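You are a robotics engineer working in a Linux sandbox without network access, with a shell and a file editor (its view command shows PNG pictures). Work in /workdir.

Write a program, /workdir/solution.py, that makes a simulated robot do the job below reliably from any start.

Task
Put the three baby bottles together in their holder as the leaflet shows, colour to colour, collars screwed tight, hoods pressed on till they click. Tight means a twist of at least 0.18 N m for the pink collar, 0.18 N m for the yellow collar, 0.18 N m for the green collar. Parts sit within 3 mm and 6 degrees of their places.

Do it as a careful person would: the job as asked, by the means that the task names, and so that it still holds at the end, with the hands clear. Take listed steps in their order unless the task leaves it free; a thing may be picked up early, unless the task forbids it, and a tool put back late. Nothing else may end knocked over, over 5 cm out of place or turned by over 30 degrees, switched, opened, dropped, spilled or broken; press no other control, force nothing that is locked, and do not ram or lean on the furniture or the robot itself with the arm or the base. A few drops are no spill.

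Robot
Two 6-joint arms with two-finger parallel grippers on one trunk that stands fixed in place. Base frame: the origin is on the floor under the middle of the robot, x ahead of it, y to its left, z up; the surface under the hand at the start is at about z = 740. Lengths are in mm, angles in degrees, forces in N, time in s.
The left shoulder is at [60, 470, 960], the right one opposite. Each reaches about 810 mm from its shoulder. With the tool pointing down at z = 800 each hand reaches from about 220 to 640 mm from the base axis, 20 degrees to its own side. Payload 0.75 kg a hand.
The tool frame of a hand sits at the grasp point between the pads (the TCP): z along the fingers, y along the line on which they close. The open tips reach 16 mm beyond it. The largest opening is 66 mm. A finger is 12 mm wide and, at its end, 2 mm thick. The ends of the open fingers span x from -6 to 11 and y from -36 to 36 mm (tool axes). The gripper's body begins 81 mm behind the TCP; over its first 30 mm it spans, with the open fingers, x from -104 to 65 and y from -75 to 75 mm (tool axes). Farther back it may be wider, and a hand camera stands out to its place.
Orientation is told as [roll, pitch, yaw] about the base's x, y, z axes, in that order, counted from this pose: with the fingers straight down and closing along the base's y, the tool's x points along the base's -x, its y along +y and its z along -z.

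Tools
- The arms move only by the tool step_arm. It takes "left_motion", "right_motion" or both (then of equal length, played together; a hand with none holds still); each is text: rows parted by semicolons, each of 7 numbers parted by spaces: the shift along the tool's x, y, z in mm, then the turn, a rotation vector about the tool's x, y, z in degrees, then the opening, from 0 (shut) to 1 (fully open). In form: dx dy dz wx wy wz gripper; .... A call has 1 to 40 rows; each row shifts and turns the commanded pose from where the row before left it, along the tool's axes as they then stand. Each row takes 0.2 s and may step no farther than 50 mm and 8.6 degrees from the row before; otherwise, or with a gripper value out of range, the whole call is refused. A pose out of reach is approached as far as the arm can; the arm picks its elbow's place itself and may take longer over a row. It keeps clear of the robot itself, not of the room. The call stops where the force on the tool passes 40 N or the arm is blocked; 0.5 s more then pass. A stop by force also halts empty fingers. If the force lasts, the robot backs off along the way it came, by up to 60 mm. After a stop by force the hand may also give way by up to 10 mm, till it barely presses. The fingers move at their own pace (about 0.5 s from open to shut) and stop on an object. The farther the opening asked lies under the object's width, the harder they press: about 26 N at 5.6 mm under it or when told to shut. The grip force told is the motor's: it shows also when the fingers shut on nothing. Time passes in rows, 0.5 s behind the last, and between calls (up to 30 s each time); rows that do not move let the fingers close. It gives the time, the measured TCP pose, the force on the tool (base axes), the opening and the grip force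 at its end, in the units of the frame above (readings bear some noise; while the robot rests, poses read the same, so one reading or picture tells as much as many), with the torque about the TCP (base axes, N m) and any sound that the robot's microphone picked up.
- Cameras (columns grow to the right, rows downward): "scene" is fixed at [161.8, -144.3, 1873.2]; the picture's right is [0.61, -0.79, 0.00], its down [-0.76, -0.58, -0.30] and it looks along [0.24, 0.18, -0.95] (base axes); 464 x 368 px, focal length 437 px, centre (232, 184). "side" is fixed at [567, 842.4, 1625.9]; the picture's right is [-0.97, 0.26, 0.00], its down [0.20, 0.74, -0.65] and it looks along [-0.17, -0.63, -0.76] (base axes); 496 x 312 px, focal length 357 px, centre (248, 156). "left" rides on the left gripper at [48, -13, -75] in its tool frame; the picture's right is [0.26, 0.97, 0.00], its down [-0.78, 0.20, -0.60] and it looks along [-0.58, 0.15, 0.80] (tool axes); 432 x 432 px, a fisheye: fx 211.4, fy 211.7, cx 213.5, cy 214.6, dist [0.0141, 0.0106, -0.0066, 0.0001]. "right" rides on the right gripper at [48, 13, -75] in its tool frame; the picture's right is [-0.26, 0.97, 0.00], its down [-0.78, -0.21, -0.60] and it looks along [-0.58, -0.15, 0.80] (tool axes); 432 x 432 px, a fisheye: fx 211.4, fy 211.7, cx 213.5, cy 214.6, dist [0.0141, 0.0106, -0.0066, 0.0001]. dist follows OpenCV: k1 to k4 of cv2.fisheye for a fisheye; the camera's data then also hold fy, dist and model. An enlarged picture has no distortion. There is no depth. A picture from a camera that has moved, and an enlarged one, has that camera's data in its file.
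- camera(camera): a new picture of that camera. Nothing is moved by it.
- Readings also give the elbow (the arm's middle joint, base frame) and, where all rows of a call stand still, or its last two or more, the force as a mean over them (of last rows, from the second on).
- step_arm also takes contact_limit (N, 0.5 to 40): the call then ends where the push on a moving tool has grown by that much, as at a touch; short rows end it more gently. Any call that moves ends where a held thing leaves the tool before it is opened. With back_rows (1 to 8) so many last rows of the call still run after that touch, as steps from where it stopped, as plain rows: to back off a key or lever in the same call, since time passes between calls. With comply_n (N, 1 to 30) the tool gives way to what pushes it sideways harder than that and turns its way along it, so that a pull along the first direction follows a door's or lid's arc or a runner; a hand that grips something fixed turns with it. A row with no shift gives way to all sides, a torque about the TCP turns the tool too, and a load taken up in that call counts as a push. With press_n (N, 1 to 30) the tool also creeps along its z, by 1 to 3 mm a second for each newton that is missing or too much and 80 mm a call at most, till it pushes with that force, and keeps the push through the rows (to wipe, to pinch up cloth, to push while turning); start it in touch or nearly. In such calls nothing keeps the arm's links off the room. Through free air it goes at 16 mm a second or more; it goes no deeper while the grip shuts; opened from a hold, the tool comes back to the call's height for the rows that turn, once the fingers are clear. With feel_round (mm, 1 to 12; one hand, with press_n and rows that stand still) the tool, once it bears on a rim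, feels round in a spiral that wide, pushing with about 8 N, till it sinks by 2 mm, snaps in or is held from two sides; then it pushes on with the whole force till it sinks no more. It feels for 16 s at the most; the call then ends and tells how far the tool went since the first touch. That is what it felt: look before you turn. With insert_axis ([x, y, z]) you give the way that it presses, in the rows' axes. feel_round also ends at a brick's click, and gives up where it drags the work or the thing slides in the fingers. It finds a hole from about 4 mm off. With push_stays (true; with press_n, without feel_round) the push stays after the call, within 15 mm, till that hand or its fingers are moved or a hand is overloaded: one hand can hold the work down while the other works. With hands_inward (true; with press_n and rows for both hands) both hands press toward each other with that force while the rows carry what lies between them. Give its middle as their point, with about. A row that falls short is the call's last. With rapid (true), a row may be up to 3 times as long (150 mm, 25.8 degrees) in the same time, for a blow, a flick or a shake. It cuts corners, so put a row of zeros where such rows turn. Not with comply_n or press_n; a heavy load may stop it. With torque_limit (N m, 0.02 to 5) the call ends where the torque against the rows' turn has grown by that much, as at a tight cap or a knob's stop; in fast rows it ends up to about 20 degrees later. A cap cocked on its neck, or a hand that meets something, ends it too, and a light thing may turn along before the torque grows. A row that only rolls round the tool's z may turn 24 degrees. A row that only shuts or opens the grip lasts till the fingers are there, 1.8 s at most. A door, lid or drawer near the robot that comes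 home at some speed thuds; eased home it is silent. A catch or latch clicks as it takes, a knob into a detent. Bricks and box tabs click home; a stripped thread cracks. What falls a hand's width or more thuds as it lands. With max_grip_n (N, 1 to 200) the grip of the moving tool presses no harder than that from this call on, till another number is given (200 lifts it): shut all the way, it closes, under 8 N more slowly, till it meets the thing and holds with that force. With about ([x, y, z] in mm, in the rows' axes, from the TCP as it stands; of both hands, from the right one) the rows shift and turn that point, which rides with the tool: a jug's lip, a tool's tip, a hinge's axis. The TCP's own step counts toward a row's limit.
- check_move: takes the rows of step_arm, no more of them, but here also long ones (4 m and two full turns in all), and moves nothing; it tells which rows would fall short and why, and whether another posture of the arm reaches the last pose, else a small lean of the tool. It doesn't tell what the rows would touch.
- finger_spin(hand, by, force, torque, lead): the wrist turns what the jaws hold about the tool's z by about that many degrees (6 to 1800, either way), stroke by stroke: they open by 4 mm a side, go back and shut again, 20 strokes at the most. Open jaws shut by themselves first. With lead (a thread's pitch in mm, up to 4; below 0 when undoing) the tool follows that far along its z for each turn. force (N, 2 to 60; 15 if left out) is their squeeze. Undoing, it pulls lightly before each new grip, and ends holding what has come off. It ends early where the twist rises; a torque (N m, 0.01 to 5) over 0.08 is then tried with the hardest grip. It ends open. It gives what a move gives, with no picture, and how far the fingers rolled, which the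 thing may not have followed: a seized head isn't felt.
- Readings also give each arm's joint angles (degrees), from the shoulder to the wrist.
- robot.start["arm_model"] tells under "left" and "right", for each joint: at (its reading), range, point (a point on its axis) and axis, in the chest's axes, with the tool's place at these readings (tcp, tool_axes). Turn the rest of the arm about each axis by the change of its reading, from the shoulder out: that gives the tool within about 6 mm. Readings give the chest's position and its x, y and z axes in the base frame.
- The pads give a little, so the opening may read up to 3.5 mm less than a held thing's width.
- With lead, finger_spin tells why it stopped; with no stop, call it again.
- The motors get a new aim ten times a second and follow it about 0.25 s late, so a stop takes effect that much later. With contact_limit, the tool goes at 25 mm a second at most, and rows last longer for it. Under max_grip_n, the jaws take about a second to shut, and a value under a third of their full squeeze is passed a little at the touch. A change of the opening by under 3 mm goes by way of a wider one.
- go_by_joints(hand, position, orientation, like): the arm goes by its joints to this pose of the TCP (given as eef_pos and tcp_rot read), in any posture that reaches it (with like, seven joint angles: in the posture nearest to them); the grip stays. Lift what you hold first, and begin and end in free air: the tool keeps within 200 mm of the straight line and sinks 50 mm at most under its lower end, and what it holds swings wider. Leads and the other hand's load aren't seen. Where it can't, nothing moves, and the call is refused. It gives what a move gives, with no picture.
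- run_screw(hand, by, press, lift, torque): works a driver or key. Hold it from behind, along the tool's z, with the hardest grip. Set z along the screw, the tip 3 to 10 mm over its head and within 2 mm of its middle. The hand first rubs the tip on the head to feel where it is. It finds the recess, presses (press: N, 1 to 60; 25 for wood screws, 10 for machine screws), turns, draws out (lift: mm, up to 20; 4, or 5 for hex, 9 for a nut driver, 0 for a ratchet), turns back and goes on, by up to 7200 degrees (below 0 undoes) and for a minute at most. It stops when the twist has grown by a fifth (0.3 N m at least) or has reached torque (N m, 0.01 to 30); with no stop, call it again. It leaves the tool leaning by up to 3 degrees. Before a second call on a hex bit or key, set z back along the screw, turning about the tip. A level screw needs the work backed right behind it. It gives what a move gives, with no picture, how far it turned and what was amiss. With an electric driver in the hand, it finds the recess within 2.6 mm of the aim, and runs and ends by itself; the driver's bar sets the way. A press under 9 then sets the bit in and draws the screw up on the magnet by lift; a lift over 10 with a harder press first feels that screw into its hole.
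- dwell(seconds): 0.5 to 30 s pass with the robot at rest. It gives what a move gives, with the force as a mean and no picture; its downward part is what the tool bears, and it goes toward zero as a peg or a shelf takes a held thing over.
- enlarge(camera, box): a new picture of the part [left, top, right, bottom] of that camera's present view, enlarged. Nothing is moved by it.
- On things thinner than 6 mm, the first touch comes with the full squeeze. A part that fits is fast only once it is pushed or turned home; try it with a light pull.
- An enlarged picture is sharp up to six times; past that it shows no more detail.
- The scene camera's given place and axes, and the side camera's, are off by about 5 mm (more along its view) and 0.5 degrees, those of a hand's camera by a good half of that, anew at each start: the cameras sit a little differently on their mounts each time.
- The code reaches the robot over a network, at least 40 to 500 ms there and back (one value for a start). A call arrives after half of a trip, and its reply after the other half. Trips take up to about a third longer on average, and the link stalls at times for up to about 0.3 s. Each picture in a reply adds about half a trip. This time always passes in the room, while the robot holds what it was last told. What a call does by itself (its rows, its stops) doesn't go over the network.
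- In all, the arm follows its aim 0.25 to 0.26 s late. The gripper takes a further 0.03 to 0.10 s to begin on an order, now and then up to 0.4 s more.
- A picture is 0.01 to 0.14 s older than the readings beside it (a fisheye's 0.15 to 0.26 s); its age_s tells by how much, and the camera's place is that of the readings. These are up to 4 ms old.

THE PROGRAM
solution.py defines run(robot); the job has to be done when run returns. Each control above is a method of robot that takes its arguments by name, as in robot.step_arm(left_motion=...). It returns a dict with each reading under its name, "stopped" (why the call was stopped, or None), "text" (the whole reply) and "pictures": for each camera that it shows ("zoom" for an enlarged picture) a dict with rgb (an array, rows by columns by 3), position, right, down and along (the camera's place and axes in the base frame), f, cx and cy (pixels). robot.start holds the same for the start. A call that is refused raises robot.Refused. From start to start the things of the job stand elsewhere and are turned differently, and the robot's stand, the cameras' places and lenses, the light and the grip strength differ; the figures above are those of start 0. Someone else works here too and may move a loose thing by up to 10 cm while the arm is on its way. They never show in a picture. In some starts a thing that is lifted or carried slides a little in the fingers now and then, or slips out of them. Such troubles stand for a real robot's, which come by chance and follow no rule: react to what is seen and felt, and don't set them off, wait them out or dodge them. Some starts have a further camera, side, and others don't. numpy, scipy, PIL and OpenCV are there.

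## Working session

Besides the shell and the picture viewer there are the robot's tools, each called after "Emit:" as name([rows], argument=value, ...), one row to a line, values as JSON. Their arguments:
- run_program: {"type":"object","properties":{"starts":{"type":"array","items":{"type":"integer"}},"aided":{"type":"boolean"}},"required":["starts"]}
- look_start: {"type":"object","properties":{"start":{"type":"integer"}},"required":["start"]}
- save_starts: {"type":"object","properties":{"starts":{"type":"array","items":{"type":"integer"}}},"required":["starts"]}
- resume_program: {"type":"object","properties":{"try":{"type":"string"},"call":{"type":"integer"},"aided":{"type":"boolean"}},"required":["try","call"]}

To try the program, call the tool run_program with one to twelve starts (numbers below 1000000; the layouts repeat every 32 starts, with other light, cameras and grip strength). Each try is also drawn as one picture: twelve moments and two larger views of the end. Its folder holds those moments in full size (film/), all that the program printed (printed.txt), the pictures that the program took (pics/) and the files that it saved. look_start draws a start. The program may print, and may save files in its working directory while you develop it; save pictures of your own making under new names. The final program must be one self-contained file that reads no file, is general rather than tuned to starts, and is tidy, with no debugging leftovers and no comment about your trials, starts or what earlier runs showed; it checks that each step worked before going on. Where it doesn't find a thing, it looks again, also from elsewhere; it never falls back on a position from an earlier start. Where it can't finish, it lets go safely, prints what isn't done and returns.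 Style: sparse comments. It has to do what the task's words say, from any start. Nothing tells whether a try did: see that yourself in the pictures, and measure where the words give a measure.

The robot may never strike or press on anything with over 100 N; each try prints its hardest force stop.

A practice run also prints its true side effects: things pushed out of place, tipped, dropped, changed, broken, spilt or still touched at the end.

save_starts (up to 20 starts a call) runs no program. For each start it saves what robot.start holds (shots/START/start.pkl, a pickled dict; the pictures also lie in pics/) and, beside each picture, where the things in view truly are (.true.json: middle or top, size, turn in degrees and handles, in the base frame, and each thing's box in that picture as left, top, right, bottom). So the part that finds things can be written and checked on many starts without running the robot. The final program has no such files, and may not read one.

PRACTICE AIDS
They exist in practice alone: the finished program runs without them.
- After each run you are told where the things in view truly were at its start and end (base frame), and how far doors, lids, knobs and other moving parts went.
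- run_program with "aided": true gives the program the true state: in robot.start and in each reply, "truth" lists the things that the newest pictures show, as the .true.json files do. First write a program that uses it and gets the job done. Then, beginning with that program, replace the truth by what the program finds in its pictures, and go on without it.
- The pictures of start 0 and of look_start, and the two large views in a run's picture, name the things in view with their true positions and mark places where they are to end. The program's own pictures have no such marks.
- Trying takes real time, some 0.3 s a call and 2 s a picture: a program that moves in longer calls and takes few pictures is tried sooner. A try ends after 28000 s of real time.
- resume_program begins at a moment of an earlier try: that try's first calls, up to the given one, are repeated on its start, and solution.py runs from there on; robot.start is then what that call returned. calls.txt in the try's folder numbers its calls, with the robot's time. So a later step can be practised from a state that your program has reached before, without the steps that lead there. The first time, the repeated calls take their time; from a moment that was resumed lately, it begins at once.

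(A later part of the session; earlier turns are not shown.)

```bash
cd /workdir; cat src/f_job.py
```

```text
# ---------------------------------------------------------------- the job

PARKED = {'left': np.array([85, -45, 135, 0, 85, 0.0]), 'right': np.array([-15, -45, 135, 0, 85, 0.0])}
OUTLOOKS = {'left': (((400, 200), 0, 0), ((380, 60), 15, 70), ((440, 380), 10, -70), ((380, 500), 0, 0)),
            'right': (((420, -150), 10, -70), ((360, -20), 15, 60), ((380, -200), 0, 0))}
THREAD_TURN, THREAD_PITCH, COLLAR_DROP = 546.0, 4.0, 6.0
TIGHT = 0.22


class Job:
    def __init__(self, robot):
        self.world = World(robot)
        self.out, self.unsure, self.target, self.tries = set(self.world.arms), [], None, Counter()
        self.fast = set()  # collars that are tight and hoods that have clicked

    def count(self, *what):
        self.tries[what] += 1
        return self.tries[what]

    # getting about

    def park(self, arm):
        if arm in self.out:
            arm.move(route(arm, *arm.pose_at(PARKED[arm.side]), self.world.ground()))
            self.out.remove(arm)

    def travel(self, arm, p, R):
        for other in self.world.arms:
            if other is not arm:
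                self.park(other)
        self.out.add(arm)
        arm.move(route(arm, p, R, self.world.ground()), rest=1)

    def withdraw(self, arm, height):
        """Straight up as far as the arm's reach allows, then leaning."""
        p, R = arm.pose()
        steps = np.arange(height, 0, -3)
        straight = steps[arm.margin(p + UP * steps[:, None], R) > min(0.5, arm.margin(p, R) - 1)].max(initial=0)
        path = arm.line(p + UP * straight, R, 12)
        if straight < height:
            path += arm.line(*raised(arm, p, R, p[2] + height), 12, (p + UP * straight, R))
        arm.move(path, rest=1)

    def look_at(self, point, tried):
        """Look at a point from a side that isn't among the tried headings."""
        R = tool(TILTS[:6, None], HEADINGS)
        p = point + UP * 95 - heading(HEADINGS) * 60
        seen = sum((20 * ramp(angle(heading(HEADINGS), heading(way)), 80, 0) for way in tried), 0)
        ground = self.world.ground()
        crowd = ground.cost(p[:, None] + hand_points(OPEN) @ np.swapaxes(R, -1, -2))
        cost = np.array([strain(arm, p, R) + seen + crowd for arm in self.world.arms])
        side, tilt, way = np.unravel_index(cost.argmin(), cost.shape)
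        tried.append(HEADINGS[way])
        arm = self.world.arms[side]
        self.travel(arm, p[way], R[tilt, way])
        return arm, self.world.look(arm)

    # finding the parts

    def look_round(self, arm, shift=0.0):
        for (x, y), tilt, yaw in OUTLOOKS[arm.side]:
            p = np.array([x, y + shift, 950.0])
            self.travel(arm, p, tool(tilt, bearing(p - arm.shoulder)) @ rot_z(-yaw))
            yield self.world.look(arm)

    def survey(self, needed):
        """Find the needed parts: from above, then with the hand cameras, which this also calibrates."""
        world = self.world
        for attempt in range(3):
            for arm in world.arms:
                self.park(arm)
            above = world.look_from_above()
            for arm in world.arms[::-1]:
                if arm.doubt() > 0.6 or any(part.state == 'lost' for part in needed):
                    for view in self.look_round(arm, (0, 40, -40)[attempt]):
                        if view.placed and attempt:
                            world.follow_holder(view, arm)
                            world.search(view, arm, fallen=True, least=0.3)
            world.observe(above, world.scene)
            world.clutter.add(above, world.standing(), world.plate())
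            if all(arm.doubt() < 0.6 for arm in world.arms) and all(part.state != 'lost' for part in needed):
                return
        world.refuted.clear()

    def examine(self, part):
        """See from two sides how a fallen part rests."""
        world, first, tried = self.world, part.at(part.p), []
        views = [self.look_at(first.middle, tried)[1] for _ in range(2)]
        others = [other for other in world.standing() if other is not part]
        guesses = [first] + [solid for view in views for lying in (False, True)
                             for _, solid in candidates(view, part.kind, part.colour, others, lying)[:4]]
        fits = [fit(views, guess, others, [5, 5, 1], [2, 2, 12] if guess.lean > 20 else 0) for guess in guesses]
        solid, support = max(fits, key=lambda item: item[1] * all(apart(item[0], other) for other in others))
        note('examined', part, '%.2f' % support, solid.middle, round(solid.lean), round(bearing(solid.axis)), truth_near(solid.middle, 60))  #DBG
        part.put(solid if support > 0.42 else first, [1.5, 1.5, 1])
        part.examined, part.missed = True, 0
        if support <= 0.42:
            world.lose(part)

    def tell_bottles_apart(self):
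        """Give each loose bottle the colour of its band; gives the pairs of bottle and stack."""
        bottles = [part for part in self.world.having('loose') if part.kind == 'bottle']
        free = [i for i, stack in enumerate(self.world.stacks) if len(stack) == 1]
        tried = {bottle: [] for bottle in bottles}
        for _ in range(3 * len(bottles)):
            bottle = min(bottles, key=lambda part: np.diff(np.sort(part.votes))[-1] + 0.2 * len(tried[part]))
            if np.diff(np.sort(bottle.votes))[-1] > 0.5 or bottle.state != 'loose':
                break
            self.look_at(bottle.p + bottle.axis * 80, tried[bottle])
        order = max(itertools.permutations(free, len(bottles)),
                    key=lambda order: sum(bottle.votes[i] for bottle, i in zip(bottles, order)))
        return [(bottle, self.world.stacks[i]) for bottle, i in zip(bottles, order)]

    # taking and putting

    def confirm(self, arm, part):
        """Look at a part that is about to be gripped."""
        world = self.world
        view = world.look(arm)
        solid, support = fit([view], part, world.standing(), 5, 6 * (part.lean > 2), (14, 10, 7, 5, 3, 2, 2))
        note('confirm %.2f %.2f' % (view.support.get(part, 0), support), solid.p - part.p, round(solid.lean))  #DBG
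        if support > max(0.45, view.support.get(part, 0) + (0.1 if part.lean < 2 else -0.05)):
            part.put(solid, [1, 1, 1], 'fitted' if part.state == 'fitted' else 'loose')
        elif view.support.get(part, 0) < 0.4:
            if part.state != 'fitted':
                world.lose(part)
            raise Trouble("the %s isn't where it was" % part)

    def take(self, arm, part, tilt):
        world, kind = self.world, part.kind
        turns, cost = grasps(arm, part, world.ground(column(world, part)), 15)
        way, planned, above = cost[tilt].argmin(), part.at(part.p), approach_height(part)
        note('TAKE', part, part.p, round(part.lean), arm.side, 'tilt', TILTS[tilt], 'way', HEADINGS[way], 'cost %.1f' % cost[tilt, way])  #DBG

        def grasp():
            R = align(planned.axis, part.axis) @ turns[tilt, way]
            return grip_point(part) + part.axis * toe(kind, TILTS[tilt]) - R @ pad(kind), R

        p, R = grasp()
        arm.grip = 1.0
        self.travel(arm, *raised(arm, p, R, p[2] + above))
        self.confirm(arm, part)
        if norm(part.middle - planned.middle) > 15 or angle(part.axis, planned.axis) > 20:
            raise Changed('the %s has moved' % part)
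        arm.grip = opening(kind) / OPEN
        part.shunned += (R,)
        self.descend(arm, *grasp(), above)
        for _ in range(3):
            self.confirm(arm, part)
            arm.settle(*grasp(), pad(kind), 1.0)
            arm.set_grip(0)
            p, R = arm.pose()
            note('grip', arm.width, R.T @ (grasp()[0] - p), truth_near(part.p, 25))  #DBG
            if -5 < arm.width - 2 * GRIPS[kind].radius < 2:
                break
            arm.set_grip(opening(kind))
        else:
            raise Trouble('the grip on the %s is wrong' % part)
        arm.held, part.state, part.shunned = part, 'held', ()
        arm.set_hold(part.at(part.p + R[:, 1] * (R[:, 1] @ (p - grip_point(part)))))
        self.withdraw(arm, 15 + (self.rise_off(part) if part.p[2] > TABLE + 5 else 0))

    def rise_off(self, part):
        stacked = any(norm(stack[0].p[:2] - part.p[:2]) < 20 for stack in self.world.stacks)
        return SEATS[part.kind].clear if stacked else 0

    def descend(self, arm, p, R, height):
        """Come down onto a pose from over it, in stages so short that a touch stays light."""
        over = raised(arm, p, R, p[2] + height)
        path = arm.line(*over, 8) if norm(over[0] - arm.pose()[0]) > 1.5 else []
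        for z in np.linspace(height, 0, int(height / 20) + 2)[1:]:
            stage = raised(arm, p, R, p[2] + z) if z else (p, R)
            path += arm.line(*stage, 9, over)
            for _ in range(2):
                arm.move(path)
                off, path = arm.pose()[0] - stage[0], arm.line(*stage, 9)
                if max(norm(off[:2]), off[2]) < 7:
                    break
            else:
                raise Trouble('the %s hand is blocked' % arm.side)
            path, over = [], stage

    def put(self, arm, stack, spot):
        """Lower the held part onto its stack, or onto a spot on the table, and let go."""
        world, part = self.world, arm.held
        seat = Seat(0, 4, 8, 3) if spot else SEATS[part.kind]
        goal = (lambda: spot) if spot else (lambda: seated(part, stack))
        turns, cost = grasps(arm, goal(), world.ground([] if spot else stack), seat.clear + 6)
        tilt = tilt_in_hand(arm)
        turned = turns[tilt, cost[tilt].argmin()]
        note('PUT', part, goal().p, 'tilt', TILTS[tilt], 'way', HEADINGS[cost[tilt].argmin()], 'cost %.1f' % cost[tilt].min())  #DBG

        def pose(lift):
            R = align(turned @ arm.hold[1][:, 2], goal().axis) @ turned
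            met = stack[-1] if lift > 9 and not spot else goal()
            return np.r_[met.p[:2], goal().p[2] + lift] - R @ arm.hold[0], R

        def height():
            return arm.load().middle[2] - goal().middle[2]

        def check_hold(limit):
            if angle(arm.load().axis, goal().axis) > limit or arm.margin(*pose(0)) < -2:
                raise Trouble('the %s has turned in the fingers' % part)

        self.travel(arm, *pose(seat.clear + 6))
        view = world.look(arm)
        if not spot and max(view.support.get(below, 0) for below in stack) < 0.4:
            raise Trouble("the %s isn't where it was" % stack[-1])
        if spot and any(not apart(spot, other) for other in world.standing()):
            raise Trouble('the place for the %s is taken' % part)
        check_hold(20)
        if norm((pose(0)[0] - arm.pose()[0])[:2]) > 3 or angle(arm.load().axis, goal().axis) > 4:
            arm.move(arm.line(*pose(seat.clear + 6), 6))
        inward = -0.4 * heading(bearing(goal().p - arm.shoulder))
        arm.heard, miss, low = '', inward, 0
        clicks = part.kind == 'hood' and not spot
        for attempt in range(8):
            over = min(seat.entry + 3.5, 8 if low else np.inf)
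            p, R = pose(over)
            arm.move(arm.line(p + miss, R, 8))
            if not spot:
                mouth = arm.hold[0] + arm.hold[1][:, 2] * 42 * (part.kind == 'vent')
                world.look(arm)
                if not low:
                    check_hold(8)
                p, R = pose(over)
                arm.settle(p + miss, R, mouth, 1.5)
            for lift in (seat.entry - 6, 0) if over > 13 else (0,):
                p, R = pose(lift)
                arm.follow(arm.line(p + miss * (lift > 0 or over < 13), R, 3, arm.pose_at(arm.centre)), push=0)
                if height() > lift + 4:
                    break
            else:
                arm.press(seat.push)
                if clicks and not arm.clicked():
                    arm.press(seat.push + 7)
            note('down', arm.load().p - goal().p, arm.force, arm.heard)  #DBG
            # a part that is nearly home may already hold on to the bottle, so it isn't lifted far again
            low += height() < (4 if clicks else 7)
            if (arm.clicked() if clicks else height() < 2.8) or low > (0 if spot else 2):
                break
            miss = inward + 1.0 * heading(137.5 * attempt) * (attempt > 0)
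            arm.ease_off()
            world.loosen(stack[1:] if stack else [], 1.0)
        if not low and not (clicks and arm.clicked()):
            raise Trouble('the %s would not go down' % part)
        arm.ease_off()
        placed = arm.load()
        self.let_go(arm, opening(part.kind))
        if spot:
            part.put(spot.at(np.r_[placed.p[:2], spot.p[2]]), [1.5, 1.5, 0.7])
            part.examined, part.stopovers = spot.lean < 20, part.stopovers + 1
        else:
            part.put(goal(), [1.2, 1.2, 0.7], 'fitted')
            self.jolted(stack)
            stack.append(part)
            part.to_turn = THREAD_TURN
            if clicks and arm.clicked():
                self.fast.add(part)
        self.withdraw(arm, approach_height(part))

    def jolted(self, stack):
        """Admit that a touch has moved the bottle in its ring, and the holder a little."""
        self.world.loosen(stack[1:], 1.0, 0.25)
        self.world.loosen([each[0] for each in self.world.stacks], 0.5, 0.1)

    def let_go(self, arm, width=OPEN):
        arm.held = None
        arm.set_grip(width)

    def inspect(self, stack, arm=None):
        """See that the top part of a stack sits straight in its place; else press it home or count it as loose."""
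        world, part, tried, views = self.world, stack[-1], [], []
        others = [other for other in world.standing() if other is not part]
        for least in (0.45, 0.45, 0.3):
            views.append(world.look(arm) if arm and not views else self.look_at(part.middle + UP * 10, tried)[1])
            goal = seated(part, stack[:-1])
            goal.p -= UP * COLLAR_DROP * ramp(part.to_turn, THREAD_TURN, 0)
            _, straight = fit(views, goal, others, [1, 1, 0.5], 0.5, (4, 3, 2, 2))
            solid, support = fit(views, goal, others, [2, 2, 2], 1 if part.kind == 'hood' else 3, (12, 8, 5, 3, 2, 2))
            off = solid.middle - goal.middle
            note('inspect', part, '%.2f' % support, off, '%.1f' % solid.lean, '%.2f' % straight, truth_near(part.p, 25))  #DBG
            within = solid.lean < 4.5 and norm(off[:2]) < 3 and abs(off[2]) < 2.5
            if max(support, straight) > least and (within or straight > support - 0.02):
                return
        failures = self.count('seat', part)
        if self.count('doubt', part) == 1 and norm(off[:2]) > 3:
            self.overlook()
            return self.inspect(stack)
        sunk = part.kind in ('collar', 'hood') and support > 0.45 and off[2] < 7 and solid.lean < 15
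        if sunk and failures < 3:
            part.put(solid, [1, 1, 1], 'fitted')
            self.press_home(stack)
            self.unsure.append(stack)
        elif part in self.fast or part.to_turn < THREAD_TURN:
            print("The %s holds fast, but its seat can't be confirmed." % part)
        else:
            stack.pop().put(solid, [2, 2, 2], 'loose' if support > 0.3 else 'lost')
            self.unsure.append(stack)
            raise Trouble("the %s doesn't sit right" % part)

    def press_home(self, stack):
        """Grip a collar or hood as it sits, bring it over the middle of its ring and press it down."""
        part = stack[-1]
        arm, _ = self.grip_top(stack, 5, 12)
        arm.heard = ''
        arm.move(arm.shifted((stack[0].p - part.middle) * [1, 1, 0], 2))
        arm.press(SEATS[part.kind].push + 10)
        if part.kind == 'collar':
            self.fast.discard(part)
        elif arm.clicked():
            self.fast.add(part)
        arm.ease_off()
        self.let_go(arm)
        part.put(part.at(np.r_[stack[0].p[:2], part.p[2]], np.eye(3)), [1.5, 1.5, 2], 'fitted')
        self.jolted(stack)
        self.withdraw(arm, 50)

    # screwing

    def plan_stroke(self, stack, tips, span):
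        """Arm, tilt and run of headings for turning the collar clockwise by up to span degrees."""
        ground, ways = self.world.ground(stack), np.arange(0, -720, -6)
        R = tool(TILTS[:7, None], ways)
        p = tips - R @ [TIP_X, 0, TIP_Z]
        crowd = np.tile(ground.cost(p[:, :60, None] + hand_points(OPEN) @ np.swapaxes(R[:, :60], -1, -2)), 2)
        options = []
        for arm in self.world.arms:
            q = arm.joints_for(p, R)
            margin = np.minimum(arm.margin(p, R), arm.margin(p + UP * 12, R))
            fine = (margin > 2) & (crowd < 14) & (np.abs(q[..., 3]) < 60)
            cost = strain(arm, p, R) + crowd
            for tilt, first in zip(*np.nonzero(fine[:, :60])):
                steps = np.argmin(np.r_[fine[tilt, first:first + int(span / 6) + 2], False]) - 1
                if steps > 1:
                    worth = min(steps * 6, span) / (6 + cost[tilt, first:first + steps + 1].mean())
                    options.append((worth, arm, TILTS[tilt], ways[first], min(steps * 6, span)))
        if not options:
            raise Trouble('no hand can turn the %s' % stack[-1])
        return max(options, key=lambda option: option[0])[1:]

    def grip_top(self, stack, over_foot, span):
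        """Grip a collar or hood with the fingertips that far over its foot; gives the arm and the degrees it can turn."""
        world, collar = self.world, stack[-1]
        arm, tilt, way, span = self.plan_stroke(stack, collar.p + UP * over_foot, span)
        tip = np.array([TIP_X if tilt else 1.5, 0, TIP_Z])
        R = tool(tilt, way)
        note('STROKE', collar, collar.p, arm.side, 'tilt', tilt, 'way', way, 'span', span)  #DBG

        def pose():
            return collar.p + UP * (over_foot + 5 * np.sin(np.radians(tilt))) - R @ tip, R

        p0, R0 = arm.pose()
        if norm(p0 - pose()[0]) < 25 and arm.grip == 1 and self.is_clear(arm, pose()[0], R, stack):
            arm.move(self.round_about(arm, *pose(), tip), rest=1)
        else:
            arm.grip = 1.0
            self.travel(arm, *raised(arm, *pose(), TABLE + 185))
            self.confirm(arm, collar)
            self.descend(arm, *pose(), TABLE + 185 - pose()[0][2])
        self.confirm(arm, collar)
        arm.settle(*pose(), tip, 0.8)
        arm.set_grip(0)
        note('collar grip', arm.width, arm.pose()[0] - pose()[0], truth_near(collar.p, 25))  #DBG
        if not 41 < arm.width < 56:
            raise Trouble('the grip on the %s is wrong' % collar)
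        return arm, span

    def round_about(self, arm, p, R, tip):
        """Joint positions that turn the open hand round the collar to a pose."""
        p0, R0 = arm.pose()
        tilts = angle(R0[:, 2], -UP), angle(R[:, 2], -UP)
        ways = np.array([bearing(R0[:, 1]), bearing(R[:, 1])]) - 90
        rolls = arm.q[5], arm.joints_for(p, R)[5]
        ways[1] += 360 * np.round((ways[0] - (rolls[1] - rolls[0]) - ways[1]) / 360)
        s = eased(int(max(abs(ways[1] - ways[0]), 1.5 * abs(tilts[1] - tilts[0])) / 6) + 3)
        turns = tool(tilts[0] + s[:, 0] * (tilts[1] - tilts[0]), ways[0] + s[:, 0] * (ways[1] - ways[0]))
        return list(arm.joints_for((1 - s) * (p0 + R0 @ tip) + s * (p + R @ tip) - turns @ tip, turns))

    def is_clear(self, arm, p, R, stack):
        path = np.array(self.round_about(arm, p, R, np.array([TIP_X, 0, TIP_Z])))
        X = np.array([at + hand_points(OPEN) @ turned.T for at, turned in map(arm.pose_at, path)])
        return np.minimum(path - JOINT_LO, JOINT_HI - path).min() > 0.5 and self.world.ground(stack).cost(X).max() < 16

    @staticmethod
    def circling(arm):
        """Gives the joint positions for the present grip turned clockwise about the collar's axis."""
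        p, R = arm.pose()
        centre = p + R @ [TIP_X if angle(R[:, 2], -UP) > 3 else 1.5, 0, TIP_Z]
        return lambda a, drop=0: arm.joints_for(centre + rot_z(-a) @ (p - centre) - np.multiply.outer(drop, UP), rot_z(-a) @ R)

    @staticmethod
    def twist(arm, path, torque):
        """Turn the gripped collar, pressing on; gives the degrees turned and the reason of a stop."""
        before = bearing(arm.pose()[1][:, 1])
        p, R = arm.pose(); centre = p + R @ [TIP_X, 0, TIP_Z]  #DBG
        stopped = arm.follow(path, push=arm.push, rest=3, torque_limit=torque)
        turned = (before - bearing(arm.pose()[1][:, 1]) + 20) % 360 - 20
        note('twist', len(path), 'turned %.0f' % turned, 'F', arm.force, 'T', np.round(arm.torque * 100), arm.pose()[0] + arm.pose()[1] @ R.T @ (centre - p) - centre, stopped and stopped[:60])  #DBG
        return turned, stopped

    def unhand(self, arm, stack, turned):
        collar = stack[-1]
        arm.ease_off()
        arm.set_grip(OPEN)
        collar.p = np.r_[collar.p[:2], max(collar.p[2] - turned * THREAD_PITCH / 360, TABLE + SEATS['collar'].height - COLLAR_DROP)]
        self.jolted(stack)

    @staticmethod
    def bear_down(arm, at, load):
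        """Push on the gripped collar until the force reads about that load; False where that was stopped."""
        push = 10.0
        for _ in range(4):
            if arm.press(push, 3, at):
                return False
            note('pressed', arm.push, arm.force, arm.width)  #DBG
            if arm.force[2] > load - 2 or push > 34:
                break
            push += min(0.8 * (load - arm.force[2]), 10)
        return True

    def screw(self, stack):
        """Run the collar down and tighten it, pressing so that the bottle can't spin in its ring."""
        collar, load = stack[-1], 28.0
        while collar.to_turn > 35:
            arm, span = self.grip_top(stack, 5, min(collar.to_turn - 10, 290))
            circle, a = self.circling(arm), np.linspace(0, span, int(span / 8) + 2)[1:]
            arm.press(11)
            turned, stopped = self.twist(arm, circle(a, a * THREAD_PITCH / 360), 0.15)
            self.unhand(arm, stack, turned)
            collar.to_turn -= max(turned, 120 if stopped else 25)
        for _ in range(14):
            arm, span = self.grip_top(stack, 18.5, 70)
            circle, total, stopped = self.circling(arm), 0.0, None
            for _ in range(2):
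                if not self.bear_down(arm, circle(total), load):
                    stopped = 'force'
                    break
                turned, stopped = self.twist(arm, circle(total + np.arange(2.5, max(span - total, 25) + 1, 2.5)), TIGHT)
                total += turned
                if 'torque' not in str(stopped):
                    break
            self.unhand(arm, stack, total)
            if 'torque' in str(stopped):
                self.fast.add(collar)
                collar.to_turn = 0
                self.withdraw(arm, 42)
                return self.inspect(stack, arm)
            load = np.clip(load + (-1.5 if stopped else 2), 22, 35)
        raise Trouble('the %s would not get tight' % collar)

    # the order of work

    def pairs(self, kind):
        """The loose parts of a kind with the stacks that they go on."""
        if kind == 'bottle':
            return self.tell_bottles_apart()
        parts = [part for part in self.world.having('loose') if part.kind == kind]
        stacks = [stack for stack in self.world.stacks if len(stack) == ORDER.index(kind) + 1]
        return [(part, stack) for part in parts for stack in stacks if part.colour in (None, stack[0].colour)]

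    def choose(self, kind, planner):
        """The next part, its stack and its move."""
        pairs = self.pairs(kind)
        if not pairs:
            raise Trouble('found no %s' % kind)
        cost = {(part, stack[0]): min(planner.direct(part, stack).cost, planner.taking(part).min() + 20) for part, stack in pairs}
        count = min(len({key[k] for key in cost}) for k in (0, 1))
        chosen = min((some for some in itertools.combinations(cost, count) if all(len(set(keys)) == count for keys in zip(*some))),
                     key=lambda some: sum(map(cost.get, some)))
        part, stack = min((pair for pair in pairs if (pair[0], pair[1][0]) in chosen), key=lambda pair: planner.taking(pair[0]).min())
        return part, stack, planner.next_move(part, stack)

    def clear_away(self, parts, planner):
        """Bring one of the parts to a free place, if that can be done."""
        for part in parts:
            move = planner.aside(part)
            if move.cost < IMPOSSIBLE:
                self.target = None
                self.take(move.arm, part, move.tilt)
                self.deliver(move.arm, move.spot)
                return True
        return False

    def deliver(self, arm, spot):
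        self.put(arm, self.target, spot)
        if not spot:
            self.inspect(self.target, arm)

    def step(self):
        """Do the next thing that the leaflet asks for; gives False when all is done."""
        world = self.world
        for part in world.having('loose'):
            if not part.examined:
                self.examine(part)
                return True
        if self.unsure:
            stack = self.unsure.pop()
            covering = [part for part in world.having('loose') if norm((part.p - stack[0].p)[:2]) < 20]
            if not covering and len(stack) > 1:
                self.inspect(stack)
            elif covering and self.tries['seat', covering[0]] > 1 and self.clear_away(covering, Planner(world)):
                self.unsure.append(stack)
            return True
        for stack in world.stacks:
            if len(stack) == 5 and stack[-1] not in self.fast:
                self.screw(stack)
                return True
            if len(stack) == 6 and stack[-1] not in self.fast and self.count('click', stack[-1]) < 3:
                self.press_home(stack)
                return True
        done = min(len(stack) for stack in world.stacks) - 1
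        if done == len(ORDER):
            return False
        kind = ORDER[done]
        needed = [part for part in world.having('lost') if part.kind in ('ring', kind)]
        if needed:
            self.survey(needed)
            if any(not part.examined for part in world.having('loose')):
                return True
        planner = Planner(world)
        if kind == 'bottle' and self.clear_away(planner.shut_in_later(), planner):
            return True
        part, self.target, move = self.choose(kind, planner)
        if self.clear_away(planner.in_the_way(part), planner):
            return True
        if move.cost > IMPOSSIBLE:
            part.examined = False
            raise Trouble('no hand can bring the %s to its place' % part)
        self.take(move.arm, part, move.tilt)
        self.deliver(move.arm, move.spot)
        return True

    def free_hands(self):
        for arm in self.out:
            arm.ease_off()
            if not arm.held:
                self.let_go(arm, max(arm.width + 14, 50))
            self.withdraw(arm, 60)

    def set_aside(self, arm):
        key = self.world.arms.index(arm), tilt_in_hand(arm)
        spots = sorted(Planner(self.world).spots(arm.held), key=lambda option: option[1][key])
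        if not spots or spots[0][1][key] > IMPOSSIBLE:
            raise Trouble('there is no place for the %s' % arm.held)
        self.put(arm, None, spots[0][0])

    def recover(self, trouble):
        """After a step has failed: get clear, see how things stand, and deal with what a hand still holds."""
        world = self.world
        self.free_hands()
        holding = [arm for arm in world.arms if arm.held]
        if holding or isinstance(trouble, Dropped):
            for arm in world.arms:
                self.park(arm)
            world.look_from_above()
        if isinstance(trouble, Dropped):
            self.unsure = list(world.stacks)
        for arm in holding:
            part, key = arm.held, (world.arms.index(arm), tilt_in_hand(arm))
            if self.target and self.count('put', part) % 2 and Planner(world).putting(part, self.target)[key] < 20:
                self.deliver(arm, None)
            else:
                self.unsure += [self.target] if self.target else []
                self.set_aside(arm)

    def work(self):
        trouble, patience = None, 20
        for count in range(120):
            try:
                if not count:
                    self.survey(self.world.parts)
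                if trouble:
                    self.recover(trouble)
                trouble = None
                if not self.step():
                    return
            except Changed as change:
                print('Planning anew: %s.' % change)
                note('CHANGED', change)  #DBG
            except Trouble as error:
                print('Trying again: %s.' % error)
                note('TROUBLE', error)  #DBG
                trouble, patience = error, patience - 1
                if not patience:
                    return

    def missing(self):
        for stack in self.world.stacks:
            if len(stack) > 4 and stack[-1] not in self.fast:
                yield ('tightening the %s' if len(stack) == 5 else 'pressing the %s on till it clicks') % stack[-1]
            yield from ('fitting the %s %s' % (stack[0].colour, kind) for kind in ORDER[len(stack) - 1:])

    def run(self):
        refusals = Trouble, self.world.robot.Refused
        try:
            self.work()
        except refusals as error:
            print('Stopping: %s' % error)
        missing = list(self.missing())
        if missing:
            with suppress(*refusals):
                self.free_hands()
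        for arm in self.world.arms:
            if arm.held:
                with suppress(*refusals):
                    self.set_aside(arm)
            with suppress(*refusals):
                self.park(arm)
        print('Not done: %s.' % ', '.join(missing) if missing else 'All three bottles are assembled.')
```

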